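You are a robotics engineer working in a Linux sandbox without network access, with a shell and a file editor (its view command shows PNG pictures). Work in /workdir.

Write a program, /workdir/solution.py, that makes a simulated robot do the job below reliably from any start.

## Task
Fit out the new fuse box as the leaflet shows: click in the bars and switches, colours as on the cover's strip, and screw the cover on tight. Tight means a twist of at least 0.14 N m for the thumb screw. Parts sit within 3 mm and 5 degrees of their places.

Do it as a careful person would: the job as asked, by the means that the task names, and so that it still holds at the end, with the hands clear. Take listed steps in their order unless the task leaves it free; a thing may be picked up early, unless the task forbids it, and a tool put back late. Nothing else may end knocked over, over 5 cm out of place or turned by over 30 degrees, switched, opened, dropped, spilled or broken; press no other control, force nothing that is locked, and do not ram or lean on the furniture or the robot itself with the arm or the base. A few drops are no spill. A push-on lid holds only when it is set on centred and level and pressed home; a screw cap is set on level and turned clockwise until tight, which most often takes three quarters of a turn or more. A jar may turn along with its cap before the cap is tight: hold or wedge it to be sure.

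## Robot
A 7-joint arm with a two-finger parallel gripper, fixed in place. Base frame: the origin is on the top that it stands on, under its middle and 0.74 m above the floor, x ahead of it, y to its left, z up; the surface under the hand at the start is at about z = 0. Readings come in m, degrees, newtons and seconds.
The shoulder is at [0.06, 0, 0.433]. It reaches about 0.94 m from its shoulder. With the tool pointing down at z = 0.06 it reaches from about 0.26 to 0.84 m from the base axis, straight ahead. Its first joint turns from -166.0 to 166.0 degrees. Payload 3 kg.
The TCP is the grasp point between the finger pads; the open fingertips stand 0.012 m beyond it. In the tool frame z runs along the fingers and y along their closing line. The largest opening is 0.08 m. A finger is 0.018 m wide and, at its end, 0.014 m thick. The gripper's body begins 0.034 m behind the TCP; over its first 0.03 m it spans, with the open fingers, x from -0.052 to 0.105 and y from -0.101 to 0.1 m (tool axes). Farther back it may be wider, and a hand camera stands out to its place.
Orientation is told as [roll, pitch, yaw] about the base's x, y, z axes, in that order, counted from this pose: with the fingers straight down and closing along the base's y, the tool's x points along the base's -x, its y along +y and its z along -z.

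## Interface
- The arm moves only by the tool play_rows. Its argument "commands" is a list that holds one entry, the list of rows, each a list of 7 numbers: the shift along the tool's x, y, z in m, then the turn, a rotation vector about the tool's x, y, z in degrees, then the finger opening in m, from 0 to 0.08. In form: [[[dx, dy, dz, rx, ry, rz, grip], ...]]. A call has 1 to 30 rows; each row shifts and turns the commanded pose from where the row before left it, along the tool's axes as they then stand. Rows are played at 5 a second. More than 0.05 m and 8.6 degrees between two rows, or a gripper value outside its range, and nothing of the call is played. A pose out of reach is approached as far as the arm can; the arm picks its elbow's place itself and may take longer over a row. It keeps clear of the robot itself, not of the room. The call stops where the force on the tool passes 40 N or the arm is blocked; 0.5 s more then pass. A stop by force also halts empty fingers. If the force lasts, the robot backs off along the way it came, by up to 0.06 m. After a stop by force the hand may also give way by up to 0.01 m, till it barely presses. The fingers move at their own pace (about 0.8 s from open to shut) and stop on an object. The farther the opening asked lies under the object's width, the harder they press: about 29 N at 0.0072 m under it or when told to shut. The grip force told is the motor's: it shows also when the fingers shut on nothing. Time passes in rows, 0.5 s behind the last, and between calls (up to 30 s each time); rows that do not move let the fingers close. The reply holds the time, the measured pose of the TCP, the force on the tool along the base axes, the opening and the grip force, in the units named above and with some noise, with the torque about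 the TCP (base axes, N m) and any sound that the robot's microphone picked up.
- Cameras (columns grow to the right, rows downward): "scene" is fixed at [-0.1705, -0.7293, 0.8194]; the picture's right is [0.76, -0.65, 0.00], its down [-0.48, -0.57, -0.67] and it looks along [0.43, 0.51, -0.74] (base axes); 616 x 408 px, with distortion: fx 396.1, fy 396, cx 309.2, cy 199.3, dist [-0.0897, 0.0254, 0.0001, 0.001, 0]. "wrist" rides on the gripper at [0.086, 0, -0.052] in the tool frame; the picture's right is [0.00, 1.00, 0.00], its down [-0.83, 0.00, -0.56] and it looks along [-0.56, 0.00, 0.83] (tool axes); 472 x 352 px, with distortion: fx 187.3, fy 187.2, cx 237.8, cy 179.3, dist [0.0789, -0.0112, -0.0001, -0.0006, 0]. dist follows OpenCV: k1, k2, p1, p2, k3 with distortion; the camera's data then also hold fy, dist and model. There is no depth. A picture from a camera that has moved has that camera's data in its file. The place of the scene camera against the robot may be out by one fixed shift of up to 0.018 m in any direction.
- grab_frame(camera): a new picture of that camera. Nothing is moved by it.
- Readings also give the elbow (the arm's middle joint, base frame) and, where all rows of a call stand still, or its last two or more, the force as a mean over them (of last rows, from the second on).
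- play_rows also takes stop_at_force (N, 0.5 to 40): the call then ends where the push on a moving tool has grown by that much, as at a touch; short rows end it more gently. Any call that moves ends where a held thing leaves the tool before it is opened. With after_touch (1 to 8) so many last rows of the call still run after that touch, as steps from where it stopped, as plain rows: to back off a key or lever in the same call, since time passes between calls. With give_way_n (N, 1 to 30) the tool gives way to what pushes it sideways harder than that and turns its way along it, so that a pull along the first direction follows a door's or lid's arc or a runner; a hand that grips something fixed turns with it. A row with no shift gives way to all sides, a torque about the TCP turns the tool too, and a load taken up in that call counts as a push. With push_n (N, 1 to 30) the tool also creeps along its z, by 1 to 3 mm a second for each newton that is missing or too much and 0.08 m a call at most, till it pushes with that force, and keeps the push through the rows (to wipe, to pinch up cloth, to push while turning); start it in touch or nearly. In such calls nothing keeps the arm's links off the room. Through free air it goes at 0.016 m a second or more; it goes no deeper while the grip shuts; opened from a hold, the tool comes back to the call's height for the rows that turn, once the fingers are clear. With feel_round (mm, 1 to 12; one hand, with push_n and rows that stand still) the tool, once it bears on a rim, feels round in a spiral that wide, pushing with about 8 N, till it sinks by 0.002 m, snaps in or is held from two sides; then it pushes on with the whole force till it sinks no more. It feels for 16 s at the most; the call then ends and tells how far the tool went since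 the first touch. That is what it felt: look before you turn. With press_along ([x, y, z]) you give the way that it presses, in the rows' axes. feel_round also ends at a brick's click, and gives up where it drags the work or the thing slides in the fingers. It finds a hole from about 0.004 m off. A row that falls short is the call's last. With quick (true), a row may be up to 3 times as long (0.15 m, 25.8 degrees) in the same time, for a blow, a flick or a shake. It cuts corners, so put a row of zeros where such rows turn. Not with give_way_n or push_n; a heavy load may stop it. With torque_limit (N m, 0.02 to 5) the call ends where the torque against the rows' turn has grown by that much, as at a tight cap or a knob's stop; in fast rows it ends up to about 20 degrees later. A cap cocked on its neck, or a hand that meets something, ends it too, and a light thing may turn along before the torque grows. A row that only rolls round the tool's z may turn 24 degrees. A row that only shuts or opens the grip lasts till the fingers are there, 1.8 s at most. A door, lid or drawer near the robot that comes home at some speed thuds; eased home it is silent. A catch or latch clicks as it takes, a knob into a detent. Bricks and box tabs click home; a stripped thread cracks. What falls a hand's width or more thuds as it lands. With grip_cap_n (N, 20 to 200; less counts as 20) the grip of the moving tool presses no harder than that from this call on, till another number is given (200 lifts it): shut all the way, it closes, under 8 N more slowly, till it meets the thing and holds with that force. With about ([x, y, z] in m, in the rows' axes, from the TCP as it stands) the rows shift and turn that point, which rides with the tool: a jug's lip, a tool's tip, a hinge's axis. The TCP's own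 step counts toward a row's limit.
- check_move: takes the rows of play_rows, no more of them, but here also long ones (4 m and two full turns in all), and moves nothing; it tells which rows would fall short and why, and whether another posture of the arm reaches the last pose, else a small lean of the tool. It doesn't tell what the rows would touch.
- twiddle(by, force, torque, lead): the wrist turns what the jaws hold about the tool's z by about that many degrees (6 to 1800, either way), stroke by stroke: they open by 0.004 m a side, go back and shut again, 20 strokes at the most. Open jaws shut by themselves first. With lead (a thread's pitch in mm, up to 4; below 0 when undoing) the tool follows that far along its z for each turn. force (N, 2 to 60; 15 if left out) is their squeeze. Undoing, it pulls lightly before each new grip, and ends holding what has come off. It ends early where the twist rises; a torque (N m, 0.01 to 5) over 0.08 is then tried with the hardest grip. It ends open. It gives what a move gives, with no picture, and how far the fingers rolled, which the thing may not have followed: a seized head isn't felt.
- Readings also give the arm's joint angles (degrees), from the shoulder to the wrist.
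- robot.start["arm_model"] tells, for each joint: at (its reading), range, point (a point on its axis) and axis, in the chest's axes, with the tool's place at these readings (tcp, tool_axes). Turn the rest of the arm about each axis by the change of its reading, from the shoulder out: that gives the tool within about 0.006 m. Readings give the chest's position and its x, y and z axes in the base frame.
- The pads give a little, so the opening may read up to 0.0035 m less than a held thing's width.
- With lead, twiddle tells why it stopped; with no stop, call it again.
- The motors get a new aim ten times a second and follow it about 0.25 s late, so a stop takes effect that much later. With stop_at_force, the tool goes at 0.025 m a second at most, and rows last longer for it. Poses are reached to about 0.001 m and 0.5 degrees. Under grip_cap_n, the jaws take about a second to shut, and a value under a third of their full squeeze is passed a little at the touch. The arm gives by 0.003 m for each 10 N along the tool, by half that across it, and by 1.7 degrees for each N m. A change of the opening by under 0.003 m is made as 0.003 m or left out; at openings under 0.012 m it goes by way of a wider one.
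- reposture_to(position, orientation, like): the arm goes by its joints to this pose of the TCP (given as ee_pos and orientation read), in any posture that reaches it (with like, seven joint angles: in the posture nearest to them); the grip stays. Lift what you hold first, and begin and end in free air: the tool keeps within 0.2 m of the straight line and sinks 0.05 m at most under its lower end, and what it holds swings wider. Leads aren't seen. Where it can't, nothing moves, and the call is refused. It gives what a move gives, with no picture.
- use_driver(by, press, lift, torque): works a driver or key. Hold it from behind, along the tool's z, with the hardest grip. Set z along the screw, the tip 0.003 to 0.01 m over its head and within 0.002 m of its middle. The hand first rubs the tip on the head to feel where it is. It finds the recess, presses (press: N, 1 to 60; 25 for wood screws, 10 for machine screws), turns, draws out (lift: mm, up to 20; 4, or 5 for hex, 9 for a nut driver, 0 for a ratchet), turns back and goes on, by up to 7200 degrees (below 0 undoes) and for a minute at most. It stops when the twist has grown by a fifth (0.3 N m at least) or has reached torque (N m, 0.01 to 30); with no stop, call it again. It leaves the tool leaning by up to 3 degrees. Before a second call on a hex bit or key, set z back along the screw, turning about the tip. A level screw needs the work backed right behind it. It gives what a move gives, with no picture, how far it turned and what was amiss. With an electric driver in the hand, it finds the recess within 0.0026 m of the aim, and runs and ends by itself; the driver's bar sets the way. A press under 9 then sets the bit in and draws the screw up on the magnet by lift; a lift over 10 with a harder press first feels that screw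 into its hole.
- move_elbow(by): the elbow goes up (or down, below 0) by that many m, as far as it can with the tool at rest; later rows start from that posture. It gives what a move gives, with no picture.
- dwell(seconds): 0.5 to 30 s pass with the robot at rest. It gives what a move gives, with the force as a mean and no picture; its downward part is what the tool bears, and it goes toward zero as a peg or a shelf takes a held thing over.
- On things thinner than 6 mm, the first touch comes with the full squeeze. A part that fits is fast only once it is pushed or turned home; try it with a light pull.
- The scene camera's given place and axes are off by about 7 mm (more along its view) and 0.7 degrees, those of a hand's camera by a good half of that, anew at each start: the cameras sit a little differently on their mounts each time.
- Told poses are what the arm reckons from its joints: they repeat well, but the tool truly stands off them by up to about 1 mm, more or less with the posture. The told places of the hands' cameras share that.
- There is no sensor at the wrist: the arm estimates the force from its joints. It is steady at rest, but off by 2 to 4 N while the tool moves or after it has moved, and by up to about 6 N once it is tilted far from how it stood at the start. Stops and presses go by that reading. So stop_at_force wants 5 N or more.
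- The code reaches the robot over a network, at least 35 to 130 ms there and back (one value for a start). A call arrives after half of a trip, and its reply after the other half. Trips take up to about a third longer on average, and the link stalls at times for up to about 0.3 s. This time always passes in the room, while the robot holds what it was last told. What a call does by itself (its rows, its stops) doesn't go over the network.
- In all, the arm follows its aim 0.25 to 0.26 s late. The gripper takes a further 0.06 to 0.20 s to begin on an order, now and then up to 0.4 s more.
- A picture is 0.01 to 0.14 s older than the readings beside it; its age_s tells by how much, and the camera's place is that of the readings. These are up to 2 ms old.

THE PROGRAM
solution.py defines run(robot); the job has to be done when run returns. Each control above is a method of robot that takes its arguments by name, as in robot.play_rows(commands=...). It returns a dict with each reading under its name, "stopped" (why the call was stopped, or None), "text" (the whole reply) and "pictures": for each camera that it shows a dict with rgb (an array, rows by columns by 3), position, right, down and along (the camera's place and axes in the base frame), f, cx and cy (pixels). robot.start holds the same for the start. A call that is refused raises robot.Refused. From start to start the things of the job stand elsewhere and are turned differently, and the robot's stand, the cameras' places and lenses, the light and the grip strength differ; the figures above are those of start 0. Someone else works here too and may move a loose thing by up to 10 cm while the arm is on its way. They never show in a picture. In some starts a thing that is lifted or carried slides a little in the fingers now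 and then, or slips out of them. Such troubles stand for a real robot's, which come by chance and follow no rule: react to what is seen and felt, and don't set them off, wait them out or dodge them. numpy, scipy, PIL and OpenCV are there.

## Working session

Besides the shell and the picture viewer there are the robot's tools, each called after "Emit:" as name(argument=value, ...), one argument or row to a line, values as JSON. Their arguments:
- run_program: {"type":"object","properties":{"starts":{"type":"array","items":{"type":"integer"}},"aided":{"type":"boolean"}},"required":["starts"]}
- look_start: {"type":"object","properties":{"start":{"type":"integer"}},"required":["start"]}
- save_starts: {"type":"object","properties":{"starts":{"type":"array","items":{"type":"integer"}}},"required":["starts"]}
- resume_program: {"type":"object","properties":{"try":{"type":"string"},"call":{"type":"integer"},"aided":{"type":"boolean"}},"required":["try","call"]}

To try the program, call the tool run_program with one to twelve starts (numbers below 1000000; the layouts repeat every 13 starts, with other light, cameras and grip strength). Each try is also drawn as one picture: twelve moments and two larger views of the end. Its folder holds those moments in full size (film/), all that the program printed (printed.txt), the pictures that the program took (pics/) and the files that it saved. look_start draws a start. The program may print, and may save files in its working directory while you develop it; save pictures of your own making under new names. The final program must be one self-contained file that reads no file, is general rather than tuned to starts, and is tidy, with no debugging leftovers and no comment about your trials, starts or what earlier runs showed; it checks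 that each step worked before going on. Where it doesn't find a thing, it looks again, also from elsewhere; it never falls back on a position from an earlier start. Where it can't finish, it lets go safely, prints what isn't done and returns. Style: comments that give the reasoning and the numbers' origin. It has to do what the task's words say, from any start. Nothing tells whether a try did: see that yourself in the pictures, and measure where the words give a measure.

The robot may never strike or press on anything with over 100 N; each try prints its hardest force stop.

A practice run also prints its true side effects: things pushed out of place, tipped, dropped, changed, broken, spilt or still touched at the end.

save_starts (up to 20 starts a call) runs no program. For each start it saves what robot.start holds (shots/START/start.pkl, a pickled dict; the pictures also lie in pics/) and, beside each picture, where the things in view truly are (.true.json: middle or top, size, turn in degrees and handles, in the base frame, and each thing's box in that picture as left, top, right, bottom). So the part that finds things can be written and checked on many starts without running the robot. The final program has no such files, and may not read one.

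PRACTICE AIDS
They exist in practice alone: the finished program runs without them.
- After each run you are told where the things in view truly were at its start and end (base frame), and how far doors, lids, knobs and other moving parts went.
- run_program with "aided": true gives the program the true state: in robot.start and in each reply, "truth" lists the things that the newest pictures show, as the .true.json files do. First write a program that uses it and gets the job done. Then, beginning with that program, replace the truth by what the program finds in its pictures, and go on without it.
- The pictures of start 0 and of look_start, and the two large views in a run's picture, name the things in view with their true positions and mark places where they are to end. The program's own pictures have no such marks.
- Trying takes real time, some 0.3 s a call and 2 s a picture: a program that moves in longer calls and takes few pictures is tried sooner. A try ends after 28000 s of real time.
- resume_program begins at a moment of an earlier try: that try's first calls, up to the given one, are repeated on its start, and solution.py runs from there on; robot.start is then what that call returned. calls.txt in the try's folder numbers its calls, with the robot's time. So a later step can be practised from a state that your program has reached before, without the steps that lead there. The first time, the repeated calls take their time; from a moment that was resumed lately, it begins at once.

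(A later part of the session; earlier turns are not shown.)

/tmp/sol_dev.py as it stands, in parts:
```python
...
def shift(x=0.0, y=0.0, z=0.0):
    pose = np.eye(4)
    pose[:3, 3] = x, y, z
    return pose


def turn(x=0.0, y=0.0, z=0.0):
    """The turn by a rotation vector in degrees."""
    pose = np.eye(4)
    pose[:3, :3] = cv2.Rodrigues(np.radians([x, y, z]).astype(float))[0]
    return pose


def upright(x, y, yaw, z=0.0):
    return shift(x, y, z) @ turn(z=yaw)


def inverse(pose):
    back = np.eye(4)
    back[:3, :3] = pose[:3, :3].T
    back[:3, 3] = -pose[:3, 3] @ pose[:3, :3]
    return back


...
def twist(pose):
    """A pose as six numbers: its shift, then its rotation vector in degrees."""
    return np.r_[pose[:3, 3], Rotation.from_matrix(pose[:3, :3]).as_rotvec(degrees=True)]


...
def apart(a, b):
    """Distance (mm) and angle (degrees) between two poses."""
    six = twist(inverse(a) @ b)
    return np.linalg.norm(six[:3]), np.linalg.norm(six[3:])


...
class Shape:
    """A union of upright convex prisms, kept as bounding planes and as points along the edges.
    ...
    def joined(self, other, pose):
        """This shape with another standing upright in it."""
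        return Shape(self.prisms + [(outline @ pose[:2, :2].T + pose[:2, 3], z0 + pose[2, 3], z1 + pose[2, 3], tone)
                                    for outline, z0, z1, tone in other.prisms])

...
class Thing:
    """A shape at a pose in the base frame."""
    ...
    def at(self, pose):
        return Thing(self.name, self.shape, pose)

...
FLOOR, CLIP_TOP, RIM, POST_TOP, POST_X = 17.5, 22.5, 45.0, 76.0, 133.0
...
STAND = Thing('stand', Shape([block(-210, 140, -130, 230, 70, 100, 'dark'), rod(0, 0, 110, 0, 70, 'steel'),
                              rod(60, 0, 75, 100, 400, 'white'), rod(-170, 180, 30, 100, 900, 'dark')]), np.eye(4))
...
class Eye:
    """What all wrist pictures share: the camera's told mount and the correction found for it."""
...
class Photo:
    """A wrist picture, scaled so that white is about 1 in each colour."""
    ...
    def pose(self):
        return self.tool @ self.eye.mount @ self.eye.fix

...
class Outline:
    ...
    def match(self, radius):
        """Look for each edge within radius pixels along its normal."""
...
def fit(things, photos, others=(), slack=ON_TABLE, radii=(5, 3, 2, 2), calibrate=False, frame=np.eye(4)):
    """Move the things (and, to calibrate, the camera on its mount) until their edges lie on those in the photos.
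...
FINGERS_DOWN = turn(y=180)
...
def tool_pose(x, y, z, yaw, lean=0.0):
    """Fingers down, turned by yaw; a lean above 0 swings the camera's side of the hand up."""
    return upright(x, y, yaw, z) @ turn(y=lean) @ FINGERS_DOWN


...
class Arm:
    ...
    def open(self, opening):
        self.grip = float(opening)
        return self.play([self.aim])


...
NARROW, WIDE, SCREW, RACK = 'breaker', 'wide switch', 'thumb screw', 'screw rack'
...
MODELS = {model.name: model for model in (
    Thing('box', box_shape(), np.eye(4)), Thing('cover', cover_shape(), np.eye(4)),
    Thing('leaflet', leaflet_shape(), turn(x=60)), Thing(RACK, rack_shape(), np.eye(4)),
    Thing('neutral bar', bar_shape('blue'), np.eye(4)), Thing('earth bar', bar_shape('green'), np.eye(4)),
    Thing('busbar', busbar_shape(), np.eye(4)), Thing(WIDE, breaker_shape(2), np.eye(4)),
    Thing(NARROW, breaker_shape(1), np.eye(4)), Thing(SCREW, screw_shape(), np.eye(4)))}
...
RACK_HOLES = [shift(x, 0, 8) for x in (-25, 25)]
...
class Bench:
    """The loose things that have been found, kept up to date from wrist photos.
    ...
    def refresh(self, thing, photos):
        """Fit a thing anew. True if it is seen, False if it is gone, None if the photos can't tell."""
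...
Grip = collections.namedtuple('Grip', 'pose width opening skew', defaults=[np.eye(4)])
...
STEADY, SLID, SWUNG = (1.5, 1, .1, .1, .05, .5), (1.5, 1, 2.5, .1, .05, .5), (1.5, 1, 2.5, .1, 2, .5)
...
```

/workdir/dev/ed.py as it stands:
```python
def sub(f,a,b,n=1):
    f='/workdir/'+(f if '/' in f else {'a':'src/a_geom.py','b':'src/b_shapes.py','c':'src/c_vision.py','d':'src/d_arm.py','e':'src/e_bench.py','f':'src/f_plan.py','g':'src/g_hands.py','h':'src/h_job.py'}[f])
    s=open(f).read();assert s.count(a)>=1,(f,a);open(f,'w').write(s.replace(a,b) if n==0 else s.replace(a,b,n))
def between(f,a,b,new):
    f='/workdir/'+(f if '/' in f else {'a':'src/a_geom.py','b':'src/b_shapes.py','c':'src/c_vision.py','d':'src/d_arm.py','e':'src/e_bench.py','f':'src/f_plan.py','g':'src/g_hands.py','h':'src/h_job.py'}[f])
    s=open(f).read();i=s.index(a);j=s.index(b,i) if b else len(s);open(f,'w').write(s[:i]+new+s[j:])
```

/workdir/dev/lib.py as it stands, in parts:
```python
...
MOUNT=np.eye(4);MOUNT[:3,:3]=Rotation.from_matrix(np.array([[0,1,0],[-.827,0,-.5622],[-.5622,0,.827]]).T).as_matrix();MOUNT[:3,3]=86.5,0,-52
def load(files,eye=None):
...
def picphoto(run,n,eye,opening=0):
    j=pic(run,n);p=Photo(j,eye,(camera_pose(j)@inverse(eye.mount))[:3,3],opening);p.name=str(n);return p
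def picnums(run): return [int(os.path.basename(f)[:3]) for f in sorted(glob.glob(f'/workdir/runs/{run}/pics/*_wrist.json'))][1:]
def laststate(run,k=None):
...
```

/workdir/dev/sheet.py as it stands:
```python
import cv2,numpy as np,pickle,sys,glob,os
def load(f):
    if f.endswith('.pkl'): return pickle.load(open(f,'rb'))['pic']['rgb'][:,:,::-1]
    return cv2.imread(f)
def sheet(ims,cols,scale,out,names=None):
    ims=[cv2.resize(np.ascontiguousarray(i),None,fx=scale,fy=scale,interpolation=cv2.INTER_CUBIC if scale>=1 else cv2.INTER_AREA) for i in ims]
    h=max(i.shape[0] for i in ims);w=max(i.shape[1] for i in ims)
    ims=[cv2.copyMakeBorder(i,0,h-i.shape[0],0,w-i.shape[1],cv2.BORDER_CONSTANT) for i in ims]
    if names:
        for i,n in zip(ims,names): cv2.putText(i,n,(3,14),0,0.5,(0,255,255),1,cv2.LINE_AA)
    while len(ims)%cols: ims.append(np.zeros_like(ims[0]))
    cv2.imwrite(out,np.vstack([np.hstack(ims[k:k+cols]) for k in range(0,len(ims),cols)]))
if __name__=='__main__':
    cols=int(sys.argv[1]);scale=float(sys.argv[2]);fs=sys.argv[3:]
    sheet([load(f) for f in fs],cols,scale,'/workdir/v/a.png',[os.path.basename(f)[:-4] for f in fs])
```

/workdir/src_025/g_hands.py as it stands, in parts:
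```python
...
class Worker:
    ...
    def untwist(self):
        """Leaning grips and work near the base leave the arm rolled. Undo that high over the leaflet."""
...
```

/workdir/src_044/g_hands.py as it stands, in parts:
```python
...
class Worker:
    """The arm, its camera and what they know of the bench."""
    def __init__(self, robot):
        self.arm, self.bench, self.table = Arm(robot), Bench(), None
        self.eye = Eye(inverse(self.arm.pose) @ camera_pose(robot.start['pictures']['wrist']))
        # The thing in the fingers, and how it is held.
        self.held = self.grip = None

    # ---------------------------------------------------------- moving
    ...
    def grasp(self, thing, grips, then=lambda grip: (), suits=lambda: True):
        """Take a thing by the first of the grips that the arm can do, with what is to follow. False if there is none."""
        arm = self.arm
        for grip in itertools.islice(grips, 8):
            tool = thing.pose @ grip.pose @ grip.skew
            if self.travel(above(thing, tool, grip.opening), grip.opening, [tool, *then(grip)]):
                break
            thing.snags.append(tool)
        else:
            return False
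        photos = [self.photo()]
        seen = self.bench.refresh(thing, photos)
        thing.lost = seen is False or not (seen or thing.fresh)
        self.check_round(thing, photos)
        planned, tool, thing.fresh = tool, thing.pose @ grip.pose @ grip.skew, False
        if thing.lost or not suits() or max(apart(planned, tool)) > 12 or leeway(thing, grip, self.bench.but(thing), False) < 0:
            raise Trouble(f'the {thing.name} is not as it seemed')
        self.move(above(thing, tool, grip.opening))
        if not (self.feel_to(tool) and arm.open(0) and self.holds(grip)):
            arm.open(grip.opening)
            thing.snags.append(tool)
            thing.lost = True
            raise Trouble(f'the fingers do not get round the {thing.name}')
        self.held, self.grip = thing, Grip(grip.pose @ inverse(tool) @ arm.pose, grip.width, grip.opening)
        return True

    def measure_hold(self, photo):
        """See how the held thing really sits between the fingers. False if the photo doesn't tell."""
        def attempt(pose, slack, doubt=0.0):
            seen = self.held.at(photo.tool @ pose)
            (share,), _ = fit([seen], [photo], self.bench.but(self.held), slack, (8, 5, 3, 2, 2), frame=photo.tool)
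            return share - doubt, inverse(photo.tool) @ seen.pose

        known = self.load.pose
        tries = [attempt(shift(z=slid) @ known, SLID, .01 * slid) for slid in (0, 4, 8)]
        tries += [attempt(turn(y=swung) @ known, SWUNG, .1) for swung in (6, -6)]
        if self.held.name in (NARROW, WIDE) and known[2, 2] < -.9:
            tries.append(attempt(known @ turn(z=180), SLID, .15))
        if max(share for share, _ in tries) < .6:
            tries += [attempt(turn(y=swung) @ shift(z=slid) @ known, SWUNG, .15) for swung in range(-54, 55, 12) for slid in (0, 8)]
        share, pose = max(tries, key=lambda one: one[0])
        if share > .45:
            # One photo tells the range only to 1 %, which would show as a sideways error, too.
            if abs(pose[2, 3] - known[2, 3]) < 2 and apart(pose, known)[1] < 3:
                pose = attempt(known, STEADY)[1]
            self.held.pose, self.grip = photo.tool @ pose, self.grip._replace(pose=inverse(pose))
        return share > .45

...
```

View /workdir/v/a.png

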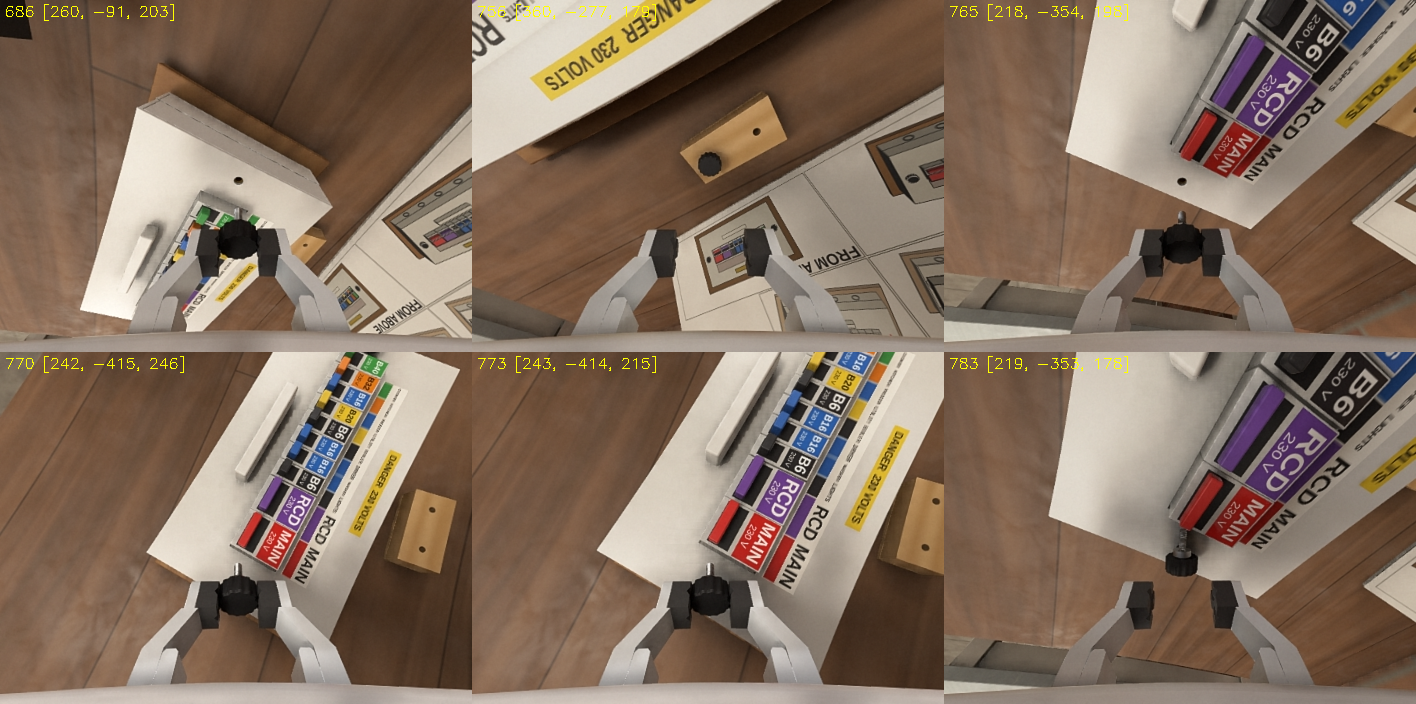

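```bash
cd /workdir/dev; cat > t69.py <<'EOF'
from lib import *
run='044_start96';j0=json.load(open(f'/workdir/runs/{run}/pics/000_wrist.json'))
eye=Eye(MOUNT);ph=[picphoto(run,n,eye) for n in picnums(run)[:13]]
box=MODELS['box'].at(upright(258,-158,-103));cov=MODELS['cover'].at(upright(242,252,-108))
for _ in range(2): print(fit([box,cov],ph,[STAND],radii=(9,6,4,3,2,2),calibrate=True),twist(eye.fix))
box.pose=upright(270,-301,-98);box.shape=box.shape.joined(cov.shape,shift(z=RIM))
for n in (686,689,765,770,773):
    p=picphoto(run,n,eye,21);known=inverse(tool_pose(0,0,32,0));out=[]
    def attempt(pose,slack):
        seen=MODELS[SCREW].at(p.tool@pose);(s,),(c,)=fit([seen],[p],[box,STAND],slack,(8,5,3,2,2),frame=p.tool);T=inverse(p.tool)@seen.pose
        return f'{s:.2f}/{int(c)}:{twist(T@inverse(known)).round()[[0,2,4]].astype(int).tolist()}'
    print(n,[attempt(shift(z=s)@known,SLID) for s in (0,4,8)],[attempt(turn(y=s)@known,SWUNG) for s in (6,-6)])
    print('   ',[attempt(turn(y=s)@shift(z=z)@known,SWUNG) for s in (-54,-42,-30,-18,18,30,42,54) for z in (0,8)])
EOF
OMP_NUM_THREADS=1 python t69.py; cd ..; grep -h -A14 "fit_screw" runs/03[1-4]*/log.txt runs/040*/log.txt | grep -E "hold (True|False)" | sed -E 's/^ *[0-9]+ +//' | awk '{print}' | sort -t'[' -k2 | head -12;  grep -h -A14 "fit_screw" runs/03[1-4]*/log.txt runs/040*/log.txt | grep -cE "hold (True|False)"
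```

```text
(array([0.93, 0.92]), array([2744., 2858.])) [ 2.1   3.97 -4.02  0.16 -0.55  0.64]
(array([0.93, 0.93]), array([2743., 2858.])) [ 2.1   3.97 -4.03  0.16 -0.55  0.64]
686 ['1.00/20:[0, 3, 0]', '1.00/21:[-1, 3, 0]', '0.45/29:[1, 10, 0]'] ['1.00/20:[1, 1, 5]', '1.00/21:[-1, 4, -4]']
    ['0.74/19:[-1, 0, -54]', '0.48/21:[-7, 5, -54]', '0.50/24:[-1, 0, -42]', '0.25/28:[-5, 6, -42]', '0.30/23:[0, 2, -30]', '0.65/23:[-3, 10, -31]', '0.57/21:[2, 2, -19]', '0.79/24:[-3, 7, -18]', '0.47/19:[3, -1, 15]', '0.42/31:[2, 7, 18]', '0.33/18:[0, 0, 30]', '0.30/27:[3, 5, 30]', '0.41/22:[-1, -2, 42]', '0.38/26:[5, 5, 42]', '0.52/21:[0, 0, 54]', '0.35/34:[6, 4, 54]']
689 ['0.79/19:[0, 2, 0]', '1.00/23:[-1, 3, 0]', '0.96/27:[-1, 3, 0]'] ['0.95/20:[1, 1, 5]', '0.80/20:[3, 0, -8]']
    ['0.39/18:[0, 2, -54]', '0.38/21:[-7, 5, -54]', '0.42/24:[0, 1, -42]', '0.29/28:[-5, 7, -42]', '0.55/22:[0, 0, -30]', '0.65/23:[-2, 9, -31]', '0.78/23:[1, 3, -19]', '0.81/26:[-3, 7, -17]', '0.29/21:[3, -2, 15]', '0.13/30:[2, 8, 18]', '0.32/19:[0, -1, 30]', '0.14/29:[3, 6, 31]', '0.27/22:[0, -2, 42]', '0.29/24:[5, 5, 42]', '0.43/23:[0, 0, 55]', '0.27/30:[6, 3, 54]']
765 ['0.84/37:[-2, 0, 0]', '0.84/37:[-2, 1, 0]', '0.22/36:[0, 8, 0]'] ['0.66/38:[0, -1, 5]', '0.86/35:[-2, 1, -4]']
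    ['0.39/18:[-1, -3, -53]', '0.45/20:[-7, 2, -53]', '0.69/29:[2, 5, -44]', '0.69/29:[-3, 9, -44]', '0.57/21:[1, 4, -31]', '0.62/21:[-4, 7, -30]', '0.68/28:[-1, 3, -17]', '0.68/28:[-4, 5, -16]', '0.36/36:[2, -4, 15]', '0.08/38:[3, 9, 18]', '0.36/36:[0, 0, 29]', '0.14/42:[6, 9, 30]', '0.40/42:[1, 3, 42]', '0.14/36:[5, 6, 42]', '0.34/38:[-1, -1, 55]', '0.25/40:[6, 4, 54]']
770 ['1.00/21:[-1, 0, 0]', '1.00/21:[-2, 1, 0]', '0.09/33:[0, 9, 0]'] ['0.95/19:[0, -1, 5]', '1.00/22:[-2, 2, -4]']
    ['0.33/18:[-1, -3, -53]', '0.33/21:[-7, 2, -53]', '0.70/27:[2, 5, -44]', '0.63/30:[-2, 9, -44]', '0.48/21:[1, 4, -31]', '0.76/21:[-4, 7, -30]', '0.48/23:[-1, 3, -17]', '0.92/26:[-4, 5, -17]', '0.44/18:[2, -4, 15]', '0.12/33:[3, 9, 18]', '0.26/19:[0, 1, 29]', '0.26/31:[4, 7, 30]', '0.29/17:[1, 3, 42]', '0.22/27:[5, 4, 42]', '0.29/24:[0, -2, 55]', '0.21/33:[7, 5, 54]']
773 ['1.00/20:[-1, 0, 0]', '1.00/21:[-2, 1, 0]', '0.27/33:[0, 9, 0]'] ['0.95/19:[0, -1, 5]', '1.00/22:[-2, 1, -4]']
    ['0.44/16:[-1, -3, -53]', '0.44/18:[-7, 2, -53]', '0.65/26:[2, 5, -44]', '0.63/30:[-3, 9, -44]', '0.52/21:[1, 4, -31]', '0.62/21:[-4, 7, -30]', '0.52/23:[-1, 3, -17]', '0.85/26:[-4, 5, -17]', '0.33/18:[2, -4, 15]', '0.50/34:[2, 9, 18]', '0.30/20:[0, 1, 30]', '0.38/29:[4, 6, 29]', '0.29/17:[1, 2, 41]', '0.44/25:[5, 5, 42]', '0.32/22:[0, -1, 55]', '0.50/32:[7, 6, 54]']
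hold True [0.67, 0.71, 0.13, 0.56, 0.79] [ -0.3   2.1  32.9   3.1   3.2 -89.6]
hold True [0.7, 0.68, 0.3, 0.76, 0.68, 0.48] [ 0.2 -0.1 31.5  0.  -0.  -0. ]
hold True [0.7, 0.75, 0.16, 0.67, 0.77, 0.63] [-0.5 -0.1 31.4  0.1  0.1 -0.1]
hold True [0.74, 0.77, 0.2, 0.74, 0.74, 0.71] [ 0.   0.  30.9  0.1 -0.1 -0.1]
hold True [0.75, 0.73, 0.57, 0.68, 0.75, 0.72] [   0.3    0.6   33.6    0.3   -0.1 -150. ]
hold True [0.76, 0.76, 0.55, 0.87, 0.83] [  -1.    -0.5   30.    -6.2   -1.5 -149.7]
hold True [0.76, 0.79, 0.37, 0.57, 0.79, 0.72] [ -0.2  -0.1  31.2  -0.2  -0.  120.1]
hold True [0.77, 0.74, 0.29, 0.72, 0.77, 0.71] [ 0.  -0.4 31.5 -0.1  0.1 -0.2]
hold True [0.77, 0.88, 0.33, 0.86, 0.84, 0.7] [  0.8  -0.3  30.7  -0.   -0.2 -90.1]
hold True [0.78, 0.81, 0.81, 0.71, 0.73] [   1.9    0.1   34.5   -0.2    0.2 -180. ]
hold True [0.79, 0.77, 0.17, 0.64, 0.86, 0.56] [-0.1 -0.4 31.2  0.2  0.1 -0. ]
hold True [0.8, 0.8, 0.28, 0.69, 0.72, 0.77] [   0.3   -0.1   31.4   -0.    -0.2 -119.9]
56
```

```bash
cd /workdir; cat > dev/e_.py <<'EOF'
from ed import *
sub('g',"""        # The thing in the fingers, and how it is held.
        self.held = self.grip = None
""","""        # The thing in the fingers, how it is held, and how it sat there at first.
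        self.held = self.grip = self.first_hold = None
""")
sub('g',"""grip.width, grip.opening)
        return True

    def measure_hold""","""grip.width, grip.opening)
        self.first_hold = self.load.pose
        return True

    def measure_hold""")
sub('g',"""        if max(share for share, _ in tries) < .6:
            tries += [attempt(turn(y=swung)""","""        # A part can look much the same when it has swung far, so the way that it was gripped is always tried against that.
        if max(share for share, _ in tries) < .6 or apart(known, self.first_hold)[1] > 12:
            tries += [attempt(shift(x, 0, slid) @ self.first_hold, SLID, .05) for x in (0, -3, 3) for slid in (0, 4)]
        if max(share for share, _ in tries) < .6:
            tries += [attempt(turn(y=swung)""")
EOF
(cd dev; python e_.py); grep -n "def measure_hold" -A26 src/g_hands.py; cd dev; cat > t70.py <<'EOF'
from lib import *
run='044_start96'
eye=Eye(MOUNT);eye.fix=untwist(np.array([2.1,3.97,-4.03,.16,-.55,.64]));eye.calibrated=True
box=MODELS['box'].at(upright(270,-301,-98));box.shape=box.shape.joined(MODELS['cover'].shape,shift(z=RIM))
class A: pass
for dx,dz,yaw in ((0,0,0),(1,0,0),(2,0,30),(3,0,60),(2,-1.5,90),(-2,0,0),(3,1,120)):
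    w=Worker.__new__(Worker);w.bench=Bench();w.held=MODELS[SCREW].at(np.eye(4));w.bench.things=[box,w.held]
    w.grip=Grip(inverse(shift(dx,0,dz)@inverse(tool_pose(0,0,32,yaw))),21.4,28);w.first_hold=w.load.pose;out=[]
    for n in (765,770,773):
        r=w.measure_hold(picphoto(run,n,eye,21));T=w.load.pose;out.append((bool(r),T[:3,3].round(1).tolist(),round(math.degrees(math.acos(-T[2,2])))))
    print(dx,dz,yaw,out)
w.first_hold=inverse(tool_pose(0,0,32,0));w.grip=Grip(inverse(shift(2,0,5)@turn(y=-44)@w.first_hold),21.4,28)
r=w.measure_hold(picphoto(run,770,eye,21));print('from 44',r,round(math.degrees(math.acos(-w.load.pose[2,2]))))
# regression: photos of earlier runs with a part in the fingers
import re
n=bad=0
for f in sorted(glob.glob('/workdir/runs/03[14]*/log.txt')+glob.glob('/workdir/runs/04[01]*/log.txt')):
    for l in open(f):
        m=re.match(r' *(\d+) +hold (\w+) (\[.*?\])',l)
        if m and max(eval(m[3])[:5])<.62:
            d=os.path.dirname(f);pk=pickle.load(open(f'{d}/p{int(m[1]):04d}.pkl','rb'));s=pk['state']
            e=Eye(s['mount']);e.fix=s['fix'];e.calibrated=True;w=Worker.__new__(Worker);w.bench=Bench()
            for nm,p,T,c,lo in s['things']: t=Thing(nm,Shape(p),T);t.lost=lo;w.bench.things.append(t)
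            w.held=w.bench.things[s['held']];w.grip=Grip(*s['hold']);w.first_hold=w.load.pose
            r=w.measure_hold(Photo(pk['pic'],e,pk['pose'][:3,3],pk['width']))
            print(d[-11:],m[1],w.held.name,'was',m[2],l[l.index(']')+2:].strip(),'now',bool(r),twist(w.grip.pose@FINGERS_DOWN).round(1))
EOF
OMP_NUM_THREADS=1 timeout 250 python t70.py
```

```text
276:    def measure_hold(self, photo):
277-        """See how the held thing really sits between the fingers. False if the photo doesn't tell."""
278-        def attempt(pose, slack, doubt=0.0):
279-            seen = self.held.at(photo.tool @ pose)
280-            (share,), _ = fit([seen], [photo], self.bench.but(self.held), slack, (8, 5, 3, 2, 2), frame=photo.tool)
281-            return share - doubt, inverse(photo.tool) @ seen.pose
282-
283-        known = self.load.pose
284-        tries = [attempt(shift(z=slid) @ known, SLID, .01 * slid) for slid in (0, 4, 8)]
285-        tries += [attempt(turn(y=swung) @ known, SWUNG, .1) for swung in (6, -6)]
286-        if self.held.name in (NARROW, WIDE) and known[2, 2] < -.9:
287-            tries.append(attempt(known @ turn(z=180), SLID, .15))
288-        # A part can look much the same when it has swung far, so the way that it was gripped is always tried against that.
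289-        if max(share for share, _ in tries) < .6 or apart(known, self.first_hold)[1] > 12:
290-            tries += [attempt(shift(x, 0, slid) @ self.first_hold, SLID, .05) for x in (0, -3, 3) for slid in (0, 4)]
291-        if max(share for share, _ in tries) < .6:
292-            tries += [attempt(turn(y=swung) @ shift(z=slid) @ known, SWUNG, .15) for swung in range(-54, 55, 12) for slid in (0, 8)]
293-        share, pose = max(tries, key=lambda one: one[0])
294-        if share > .45:
295-            # One photo tells the range only to 1 %, which would show as a sideways error, too.
296-            if abs(pose[2, 3] - known[2, 3]) < 2 and apart(pose, known)[1] < 3:
297-                pose = attempt(known, STEADY)[1]
298-            self.held.pose, self.grip = photo.tool @ pose, self.grip._replace(pose=inverse(pose))
299-        return share > .45
300-
301-    def release(self, opening):
302-        thing, self.held = self.held, None
0 0 0 [(True, [-1.0, 0.6, 32.0], 0), (True, [-0.9, 0.7, 32.0], 0), (True, [-0.9, 0.9, 32.0], 0)]
1 0 0 [(True, [-0.9, 0.5, 32.0], 0), (True, [-0.9, 0.7, 32.0], 0), (True, [-0.9, 0.9, 32.0], 0)]
2 0 30 [(True, [-0.9, 0.5, 32.0], 0), (True, [-0.8, 1.0, 32.0], 0), (True, [-0.8, 1.1, 32.0], 0)]
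3 0 60 [(True, [-0.7, -0.4, 32.0], 0), (True, [-0.8, 0.6, 32.0], 0), (True, [-0.8, 0.7, 32.0], 0)]
2 -1.5 90 [(True, [0.6, 0.6, 30.5], 0), (True, [0.7, 0.9, 30.5], 0), (True, [0.7, 1.1, 30.5], 0)]
-2 0 0 [(True, [-1.1, 0.6, 32.0], 0), (True, [-0.9, 0.7, 32.0], 0), (True, [-1.0, 0.9, 32.0], 0)]
3 1 120 [(True, [-2.1, 0.5, 33.0], 0), (True, [-2.1, 0.9, 33.0], 0), (True, [-2.1, 0.9, 33.0], 0)]
from 44 True 0
031_start50 440 breaker was True [ -2.   -0.2  61.8   0.1 -35.1  -0.3] now True [ -2.   -0.2  61.8   0.1 -35.1  -0.3]
031_start51 393 breaker was False [ -6.8   0.   59.8   0.  -50.   -0.2] now False [ -6.8   0.   59.8   0.  -50.   -0.2]
031_start54 233 busbar was True [ -3.    0.5  24.4   8.2   0.3 179.8] now True [ -3.    0.5  24.4   8.2   0.3 179.8]
031_start54 267 busbar was True [   0.6    0.5   28.3   -0.3    0.2 -179.9] now True [   0.6    0.5   28.3   -0.3    0.2 -179.9]
031_start54 283 busbar was True [   0.9    0.4   23.3   -0.3    0.1 -179.8] now True [   0.9    0.4   23.3   -0.3    0.1 -179.8]
031_start54 299 busbar was True [   1.3    0.3   23.3   -0.3    0.1 -179.5] now True [  -3.1    0.1   19.1   -0.3    0.1 -179.6]
031_start54 345 busbar was True [  -0.2    0.3   25.7   -0.    -0.5 -179.3] now True [   2.     0.1   23.5   -0.    -0.5 -179.3]
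031_start54 361 busbar was True [ -1.1   0.4  25.7  -0.    0.5 179.8] now True [ -1.1   0.4  25.7  -0.    0.5 179.8]
031_start54 775 busbar was True [   0.1    0.5   29.2   -1.9   -0.  -179.7] now True [   0.1    0.5   29.2   -1.9   -0.  -179.7]
034_start63 470 breaker was True [ -2.7  -0.4  68.3  -0.1 -39.9  -0.2] now True [ -2.8  -0.3  68.4  -0.1 -39.9  -0.3]
034_start63 710 breaker was True [-10.6  -0.2  64.4   0.1 -44.8  -0.1] now True [-10.6  -0.2  64.4   0.1 -44.8  -0.1]
034_start64 397 breaker was False [ -6.1   0.1  60.7  -0.1 -50.1   0.2] now False [ -6.1   0.1  60.7  -0.1 -50.1   0.2]
040_start81 282 busbar was False [ -72.2    7.9   11.5   -0.3 -126.9 -127.2] now False [ -72.2    7.9   11.5   -0.3 -126.9 -127.2]
041_start67 479 wide switch was True [   7.2   -0.3   62.7  -84.3    0.2 -159. ] now True [  5.1   0.5  62.2  76.2  -0.1 163. ]
```

```bash
cd /workdir/dev; cat > t71.py <<'EOF'
from lib import *
run='044_start96'
eye=Eye(MOUNT);eye.fix=untwist(np.array([2.1,3.97,-4.03,.16,-.55,.64]));eye.calibrated=True
_,b,_=laststate('034_start70');box=b.box;box.pose=upright(270,-301,-98);print(len(box.shape.prisms),[t.name for t in b.things])
p=picphoto(run,765,eye,21);print(fit([box],[p],[STAND],(5,5,.02,.02,.02,4),(8,5,3,2,2)),twist(box.pose))
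rack=MODELS[RACK].at(upright(434,-299,-90));p0=picphoto(run,756,eye,37);print(fit([rack],[p0],[box,STAND]),twist(rack.pose))
for yaw in (-90,):
    s=MODELS[SCREW].at(rack.pose@RACK_HOLES[1]);b.things=[box,rack,s];print(twist(s.pose),b.refresh(s,[p0]),twist(s.pose),twist(p0.tool@FINGERS_DOWN))
def attempt(pose,slack):
    seen=MODELS[SCREW].at(p.tool@pose);(s,),(c,)=fit([seen],[p],[box,rack,STAND],slack,(8,5,3,2,2),frame=p.tool);T=inverse(p.tool)@seen.pose
    return f'{s:.2f}/{int(c)}:{T[:3,3].round()[[0,2]].astype(int).tolist()}'
for dx,dy,dz,yaw in ((0,0,0,0),(0,0,0,30),(0,0,0,60),(1,0,0,30),(2,0,0,30),(0,1,0,30),(0,-1,0,30),(0,0,-1,30),(1,0,-1,30),(2,0,-1.5,30),(0,0,1,30),(-1,0,1,30),(0,-1.5,-1,30),(1,-1.5,0,30)):
    known=shift(dx,dy,dz)@inverse(tool_pose(0,0,32,yaw))
    print((dx,dy,dz,yaw),[attempt(shift(z=s)@known,SLID) for s in (0,4,8)],[attempt(turn(y=s)@known,SWUNG) for s in (6,-6)],[attempt(turn(y=-42)@shift(z=z)@known,SWUNG) for z in (0,8)])
EOF
OMP_NUM_THREADS=1 timeout 250 python t71.py
```

```text
172 ['box', 'leaflet', 'screw rack']
(array([0.81]), array([695.])) [ 270.28 -301.33    0.01   -0.     -0.02  -98.09]
(array([1.]), array([69.])) [ 432.71 -299.01   -0.     -0.      0.    -89.7 ]
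[ 432.84 -324.01    8.     -0.      0.    -89.7 ] True [ 432.61 -323.56    8.     -0.      0.    -89.69] [ 432.72 -323.42  127.12   -0.13    0.23  -32.5 ]
(0, 0, 0, 0) ['0.84/37:[-2, 32]', '0.84/37:[-2, 33]', '0.22/36:[0, 40]'] ['0.66/38:[3, 31]', '0.86/35:[-4, 33]'] ['0.69/29:[-20, 28]', '0.69/29:[-25, 32]']
(0, 0, 0, 30) ['0.93/40:[-1, 32]', '0.93/40:[-2, 33]', '0.23/44:[0, 40]'] ['0.76/41:[3, 31]', '0.85/39:[-4, 33]'] ['0.65/31:[-20, 28]', '0.70/27:[-25, 32]']
(0, 0, 0, 60) ['0.86/42:[-2, 32]', '0.83/41:[-2, 33]', '0.22/41:[0, 40]'] ['0.42/40:[3, 30]', '0.82/40:[-4, 34]'] ['0.67/30:[-20, 28]', '0.65/31:[-25, 32]']
(1, 0, 0, 30) ['0.85/39:[-1, 32]', '0.92/39:[-1, 32]', '0.20/44:[1, 40]'] ['0.73/41:[4, 30]', '0.84/38:[-3, 33]'] ['0.77/26:[-19, 28]', '0.74/27:[-24, 32]']
(2, 0, 0, 30) ['0.82/39:[0, 32]', '0.21/42:[2, 38]', '0.20/45:[2, 39]'] ['0.71/42:[4, 30]', '0.84/38:[-3, 33]'] ['0.77/26:[-19, 28]', '0.74/27:[-24, 32]']
(0, 1, 0, 30) ['0.90/40:[-1, 32]', '0.90/40:[-2, 33]', '0.20/44:[0, 40]'] ['0.76/41:[3, 31]', '0.87/39:[-4, 33]'] ['0.71/31:[-20, 28]', '0.46/28:[-24, 32]']
(0, -1, 0, 30) ['0.93/40:[-1, 32]', '0.93/40:[-2, 33]', '0.17/42:[0, 40]'] ['0.73/41:[3, 31]', '0.84/38:[-4, 33]'] ['0.41/29:[-20, 27]', '0.70/27:[-25, 32]']
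(0, 0, -1, 30) ['0.92/39:[-1, 32]', '0.93/40:[-2, 33]', '0.22/41:[0, 40]'] ['0.76/41:[3, 30]', '0.85/39:[-4, 33]'] ['0.69/26:[-19, 28]', '0.78/27:[-24, 31]']
(1, 0, -1, 30) ['0.88/40:[-1, 32]', '0.92/39:[-1, 32]', '0.20/44:[1, 39]'] ['0.73/41:[4, 30]', '0.82/38:[-3, 33]'] ['0.79/29:[-19, 28]', '0.67/27:[-24, 31]']
(2, 0, -1.5, 30) ['0.77/39:[0, 31]', '0.82/39:[-1, 32]', '0.20/46:[2, 39]'] ['0.71/42:[4, 30]', '0.76/38:[-3, 32]'] ['0.73/26:[-18, 28]', '0.59/27:[-23, 31]']
(0, 0, 1, 30) ['0.93/40:[-2, 32]', '0.93/40:[-2, 33]', '0.20/44:[0, 41]'] ['0.76/41:[3, 31]', '0.85/39:[-4, 34]'] ['0.65/31:[-21, 29]', '0.64/28:[-25, 32]']
(-1, 0, 1, 30) ['0.93/40:[-2, 33]', '0.93/40:[-3, 33]', '0.14/43:[-1, 41]'] ['0.76/41:[2, 31]', '0.85/40:[-5, 34]'] ['0.20/25:[-23, 22]', '0.63/27:[-26, 33]']
(0, -1.5, -1, 30) ['0.93/40:[-1, 32]', '0.93/40:[-2, 33]', '0.26/42:[0, 40]'] ['0.70/40:[3, 30]', '0.82/38:[-4, 33]'] ['0.23/26:[-19, 26]', '0.66/29:[-24, 32]']
(1, -1.5, 0, 30) ['0.90/40:[-1, 32]', '0.92/39:[-1, 32]', '0.24/42:[1, 39]'] ['0.70/40:[4, 30]', '0.79/38:[-3, 33]'] ['0.63/27:[-20, 28]', '0.64/28:[-25, 32]']
```

```bash
cd /workdir; cat > dev/e_.py <<'EOF'
from ed import *
sub('g',"""        # A part can look much the same when it has swung far, so the way that it was gripped is always tried against that.
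""","""        # A part can look much the same when it has swung far, so such a swing has to beat the way that it was gripped.
""")
sub('g',"self.first_hold, SLID, .05) for x in (0, -3, 3) for slid in (0, 4)]","self.first_hold, SLID, .1) for x in (0, -3, 3) for slid in (0, 4)]")
EOF
(cd dev; python e_.py; OMP_NUM_THREADS=1 timeout 250 python t70.py | sed -n 8,22p | cut -c1-150); python dev/mk.py final; awk 'length>135' solution.py | wc -l; rm -rf src_045; cp -r src src_045; cp solution.py src_045/final_solution.txt; diff src_044/final_solution.txt solution.py
```

```text
from 44 True 0
031_start50 440 breaker was True [ -2.   -0.2  61.8   0.1 -35.1  -0.3] now True [ -2.   -0.2  61.8   0.1 -35.1  -0.3]
031_start51 393 breaker was False [ -6.8   0.   59.8   0.  -50.   -0.2] now False [ -6.8   0.   59.8   0.  -50.   -0.2]
031_start54 233 busbar was True [ -3.    0.5  24.4   8.2   0.3 179.8] now True [ -3.    0.5  24.4   8.2   0.3 179.8]
031_start54 267 busbar was True [   0.6    0.5   28.3   -0.3    0.2 -179.9] now True [   0.6    0.5   28.3   -0.3    0.2 -179.9]
031_start54 283 busbar was True [   0.9    0.4   23.3   -0.3    0.1 -179.8] now True [   0.9    0.4   23.3   -0.3    0.1 -179.8]
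031_start54 299 busbar was True [   1.3    0.3   23.3   -0.3    0.1 -179.5] now True [   1.3    0.3   23.3   -0.3    0.1 -179.5]
031_start54 345 busbar was True [  -0.2    0.3   25.7   -0.    -0.5 -179.3] now True [  -0.2    0.3   25.7   -0.    -0.5 -179.3]
031_start54 361 busbar was True [ -1.1   0.4  25.7  -0.    0.5 179.8] now True [ -1.1   0.4  25.7  -0.    0.5 179.8]
031_start54 775 busbar was True [   0.1    0.5   29.2   -1.9   -0.  -179.7] now True [   0.1    0.5   29.2   -1.9   -0.  -179.7]
034_start63 470 breaker was True [ -2.7  -0.4  68.3  -0.1 -39.9  -0.2] now True [ -2.8  -0.3  68.4  -0.1 -39.9  -0.3]
034_start63 710 breaker was True [-10.6  -0.2  64.4   0.1 -44.8  -0.1] now True [-10.6  -0.2  64.4   0.1 -44.8  -0.1]
034_start64 397 breaker was False [ -6.1   0.1  60.7  -0.1 -50.1   0.2] now False [ -6.1   0.1  60.7  -0.1 -50.1   0.2]
040_start81 282 busbar was False [ -72.2    7.9   11.5   -0.3 -126.9 -127.2] now False [ -72.2    7.9   11.5   -0.3 -126.9 -127.2]
041_start67 479 wide switch was True [   7.2   -0.3   62.7  -84.3    0.2 -159. ] now True [  5.1   0.5  62.2  76.2  -0.1 163. ]
0
1513,1514c1513,1514
<         # The thing in the fingers, and how it is held.
<         self.held = self.grip = None
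---
>         # The thing in the fingers, how it is held, and how it sat there at first.
>         self.held = self.grip = self.first_hold = None
1771a1772
>         self.first_hold = self.load.pose
1785a1787,1789
>         # A part can look much the same when it has swung far, so such a swing has to beat the way that it was gripped.
>         if max(share for share, _ in tries) < .6 or apart(known, self.first_hold)[1] > 12:
>             tries += [attempt(shift(x, 0, slid) @ self.first_hold, SLID, .1) for x in (0, -3, 3) for slid in (0, 4)]
```

Emit:
run_program(
  starts=[98,99,100,101],
  aided=false,
)

```text
start 98: the program ran to its end; ended at 2005 s after 974 calls; force stops 1, the hardest at 40 N; side effects: none; picture: runs/045_start98/film.png
truly, at the start (base frame, m): back box middle [0.248, -0.047, 0.038], turned -80.0 degrees; front cover middle [0.188, 0.345, 0.025], turned -76.0 degrees; busbar middle [0.456, -0.023, 0.012], turned -90.0 degrees; earth bar middle [0.352, 0.208, 0.015], turned -56.0 degrees; neutral bar middle [0.452, 0.174, 0.015], turned -95.0 degrees; mains isolator middle [0.23, -0.301, 0.035], turned -93.0 degrees; trip unit middle [0.342, -0.277, 0.035], turned -77.0 degrees; black circuit breaker middle [0.316, -0.392, 0.035], turned -83.0 degrees; blue circuit breaker middle [0.128, -0.258, 0.035], turned -91.0 degrees; blue circuit breaker middle [0.368, -0.528, 0.035], turned -111.0 degrees; black circuit breaker middle [0.187, -0.445, 0.035], turned -76.0 degrees; yellow circuit breaker middle [0.429, -0.366, 0.035], turned -76.0 degrees; blue circuit breaker middle [0.159, -0.52, 0.035], turned -115.0 degrees; orange circuit breaker middle [0.307, -0.45, 0.035], turned -100.0 degrees; green circuit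 breaker middle [0.103, -0.324, 0.035], turned -114.0 degrees; thumb screw middle [0.439, -0.228, 0.023], turned -97.0 degrees
truly, at the end (base frame, m): back box middle [0.331, 0.192, 0.038], turned -80.0 degrees; front cover middle [0.331, 0.193, 0.071], turned -80.0 degrees; mains isolator middle [0.346, 0.103, 0.066], turned -80.0 degrees; trip unit middle [0.34, 0.139, 0.066], turned -80.0 degrees; black circuit breaker middle [0.335, 0.166, 0.066], turned -80.0 degrees; blue circuit breaker middle [0.332, 0.184, 0.066], turned -80.0 degrees; blue circuit breaker middle [0.329, 0.201, 0.066], turned -80.0 degrees; black circuit breaker middle [0.326, 0.219, 0.066], turned -80.0 degrees; yellow circuit breaker middle [0.323, 0.237, 0.066], turned -80.0 degrees; blue circuit breaker middle [0.32, 0.254, 0.066], turned -80.0 degrees; orange circuit breaker middle [0.317, 0.272, 0.066], turned -80.0 degrees; green circuit breaker middle [0.313, 0.29, 0.066], turned -80.0 degrees; thumb screw middle [0.354, 0.061, 0.08], turned -70.0 degrees; leaflet middle [0.613, -0.016, 0.133], turned -80.0 degrees; screw rack middle [0.435, -0.253, 0.011], turned -97.0 degrees

start 99: the program ran to its end; ended at 1732 s after 821 calls; force stops 1, the hardest at 40 N; side effects: none; picture: runs/045_start99/film.png
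truly, at the start (base frame, m): back box middle [0.251, -0.047, 0.038], turned -84.0 degrees; front cover middle [0.206, 0.328, 0.025], turned -72.0 degrees; busbar middle [0.42, -0.011, 0.012], turned -94.0 degrees; earth bar middle [0.412, 0.14, 0.015], turned -121.0 degrees; neutral bar middle [0.376, 0.24, 0.015], turned -91.0 degrees; mains isolator middle [0.156, -0.259, 0.035], turned -87.0 degrees; trip unit middle [0.304, -0.267, 0.035], turned -103.0 degrees; black circuit breaker middle [0.334, -0.4, 0.035], turned -95.0 degrees; blue circuit breaker middle [0.209, -0.328, 0.035], turned -97.0 degrees; blue circuit breaker middle [0.435, -0.444, 0.035], turned -76.0 degrees; black circuit breaker middle [0.085, -0.342, 0.035], turned -119.0 degrees; yellow circuit breaker middle [0.309, -0.352, 0.035], turned -87.0 degrees; blue circuit breaker middle [0.217, -0.508, 0.035], turned -57.0 degrees; orange circuit breaker middle [0.232, -0.445, 0.035], turned -91.0 degrees; green circuit breaker middle [0.21, -0.405, 0.035], turned -96.0 degrees; thumb screw middle [0.441, -0.179, 0.023], turned -66.0 degrees
truly, at the end (base frame, m): back box middle [0.353, 0.16, 0.038], turned -84.0 degrees; front cover middle [0.353, 0.16, 0.071], turned -84.0 degrees; mains isolator middle [0.362, 0.071, 0.066], turned -85.0 degrees; trip unit middle [0.358, 0.106, 0.066], turned -85.0 degrees; black circuit breaker middle [0.35, 0.187, 0.066], turned -85.0 degrees; blue circuit breaker middle [0.354, 0.151, 0.066], turned -84.0 degrees; blue circuit breaker middle [0.352, 0.169, 0.066], turned -84.0 degrees; black circuit breaker middle [0.355, 0.133, 0.066], turned -84.0 degrees; yellow circuit breaker middle [0.348, 0.205, 0.066], turned -84.0 degrees; blue circuit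 breaker middle [0.347, 0.223, 0.066], turned -84.0 degrees; orange circuit breaker middle [0.345, 0.24, 0.066], turned -84.0 degrees; green circuit breaker middle [0.343, 0.258, 0.066], turned -84.0 degrees; thumb screw middle [0.34, 0.292, 0.08], turned -69.0 degrees; thumb screw middle [0.366, 0.027, 0.08], turned 97.0 degrees; leaflet middle [0.61, -0.001, 0.133], turned -89.0 degrees; screw rack middle [0.451, -0.201, 0.011], turned -66.0 degrees

start 100: the program ran to its end; ended at 2129 s after 1066 calls; force stops 2, the hardest at 40 N; side effects: none; picture: runs/045_start100/film.png
truly, at the start (base frame, m): back box middle [0.26, -0.056, 0.038], turned -85.0 degrees; front cover middle [0.184, 0.343, 0.025], turned -100.0 degrees; busbar middle [0.426, -0.039, 0.012], turned -89.0 degrees; earth bar middle [0.44, 0.101, 0.015], turned -81.0 degrees; neutral bar middle [0.446, 0.262, 0.015], turned -67.0 degrees; mains isolator middle [0.156, -0.285, 0.035], turned -115.0 degrees; trip unit middle [0.35, -0.281, 0.035], turned -104.0 degrees; black circuit breaker middle [0.386, -0.398, 0.035], turned -108.0 degrees; blue circuit breaker middle [0.179, -0.359, 0.035], turned -96.0 degrees; blue circuit breaker middle [0.32, -0.516, 0.035], turned -77.0 degrees; black circuit breaker middle [0.126, -0.432, 0.035], turned -89.0 degrees; yellow circuit breaker middle [0.296, -0.346, 0.035], turned -90.0 degrees; blue circuit breaker middle [0.194, -0.534, 0.035], turned -128.0 degrees; orange circuit breaker middle [0.29, -0.45, 0.035], turned -92.0 degrees; green circuit breaker middle [0.21, -0.397, 0.035], turned -90.0 degrees; thumb screw middle [0.44, -0.183, 0.023], turned -95.0 degrees
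truly, at the end (base frame, m): back box middle [0.333, 0.193, 0.038], turned -84.0 degrees; front cover middle [0.334, 0.194, 0.071], turned -84.0 degrees; mains isolator middle [0.343, 0.104, 0.066], turned -83.0 degrees; trip unit middle [0.339, 0.139, 0.066], turned -83.0 degrees; black circuit breaker middle [0.336, 0.166, 0.066], turned -84.0 degrees; blue circuit breaker middle [0.334, 0.184, 0.066], turned -84.0 degrees; blue circuit breaker middle [0.326, 0.256, 0.066], turned -84.0 degrees; black circuit breaker middle [0.33, 0.22, 0.066], turned -84.0 degrees; yellow circuit breaker middle [0.328, 0.238, 0.066], turned -84.0 degrees; blue circuit breaker middle [0.332, 0.202, 0.066], turned -84.0 degrees; orange circuit breaker middle [0.324, 0.274, 0.066], turned -84.0 degrees; green circuit breaker middle [0.322, 0.292, 0.066], turned -83.0 degrees; thumb screw middle [0.319, 0.325, 0.08], turned -102.0 degrees; thumb screw middle [0.347, 0.061, 0.08], turned -67.0 degrees; leaflet middle [0.6, -0.077, 0.133], turned -85.0 degrees; screw rack middle [0.438, -0.208, 0.011], turned -95.0 degrees

start 101: the program ran to its end; ended at 2350 s after 1123 calls; force stops 1, the hardest at 40 N; side effects: none; picture: runs/045_start101/film.png
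truly, at the start (base frame, m): back box middle [0.271, -0.038, 0.038], turned -95.0 degrees; front cover middle [0.181, 0.336, 0.025], turned -66.0 degrees; busbar middle [0.437, -0.069, 0.012], turned -74.0 degrees; earth bar middle [0.449, 0.126, 0.015], turned -68.0 degrees; mains isolator middle [0.198, -0.266, 0.035], turned -98.0 degrees; trip unit middle [0.347, -0.292, 0.035], turned -100.0 degrees; black circuit breaker middle [0.438, -0.393, 0.035], turned -85.0 degrees; blue circuit breaker middle [0.205, -0.341, 0.035], turned -79.0 degrees; blue circuit breaker middle [0.303, -0.538, 0.035], turned -99.0 degrees; black circuit breaker middle [0.095, -0.401, 0.035], turned -55.0 degrees; yellow circuit breaker middle [0.318, -0.378, 0.035], turned -65.0 degrees; blue circuit breaker middle [0.321, -0.481, 0.035], turned -91.0 degrees; orange circuit breaker middle [0.196, -0.473, 0.035], turned -51.0 degrees; green circuit breaker middle [0.195, -0.405, 0.035], turned -92.0 degrees; thumb screw middle [0.437, -0.192, 0.023], turned -91.0 degrees; thumb screw middle [0.436, -0.242, 0.023], turned -91.0 degrees
truly, at the end (base frame, m): back box middle [0.357, 0.223, 0.038], turned -102.0 degrees; front cover middle [0.357, 0.223, 0.071], turned -102.0 degrees; mains isolator middle [0.339, 0.135, 0.066], turned -102.0 degrees; trip unit middle [0.346, 0.17, 0.066], turned -102.0 degrees; black circuit breaker middle [0.352, 0.196, 0.066], turned -102.0 degrees; blue circuit breaker middle [0.355, 0.214, 0.066], turned -102.0 degrees; blue circuit breaker middle [0.37, 0.284, 0.066], turned -102.0 degrees; black circuit breaker middle [0.363, 0.249, 0.066], turned -102.0 degrees; yellow circuit breaker middle [0.367, 0.267, 0.066], turned -102.0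 degrees; blue circuit breaker middle [0.359, 0.231, 0.066], turned -102.0 degrees; orange circuit breaker middle [0.374, 0.302, 0.066], turned -102.0 degrees; green circuit breaker middle [0.378, 0.319, 0.066], turned -102.0 degrees; thumb screw middle [0.385, 0.353, 0.08], turned 22.0 degrees; thumb screw middle [0.329, 0.093, 0.08], turned -89.0 degrees; leaflet middle [0.599, -0.104, 0.133], turned -86.0 degrees; screw rack middle [0.436, -0.219, 0.011], turned -92.0 degrees
```

```bash
cd /workdir; cmp solution.py src_045/final_solution.txt && echo same; wc solution.py; ls runs | tail -8
```

```text
same
  2214  14933 116893 solution.py
044_start94
044_start95
044_start96
044_start97
045_start100
045_start101
045_start98
045_start99
```

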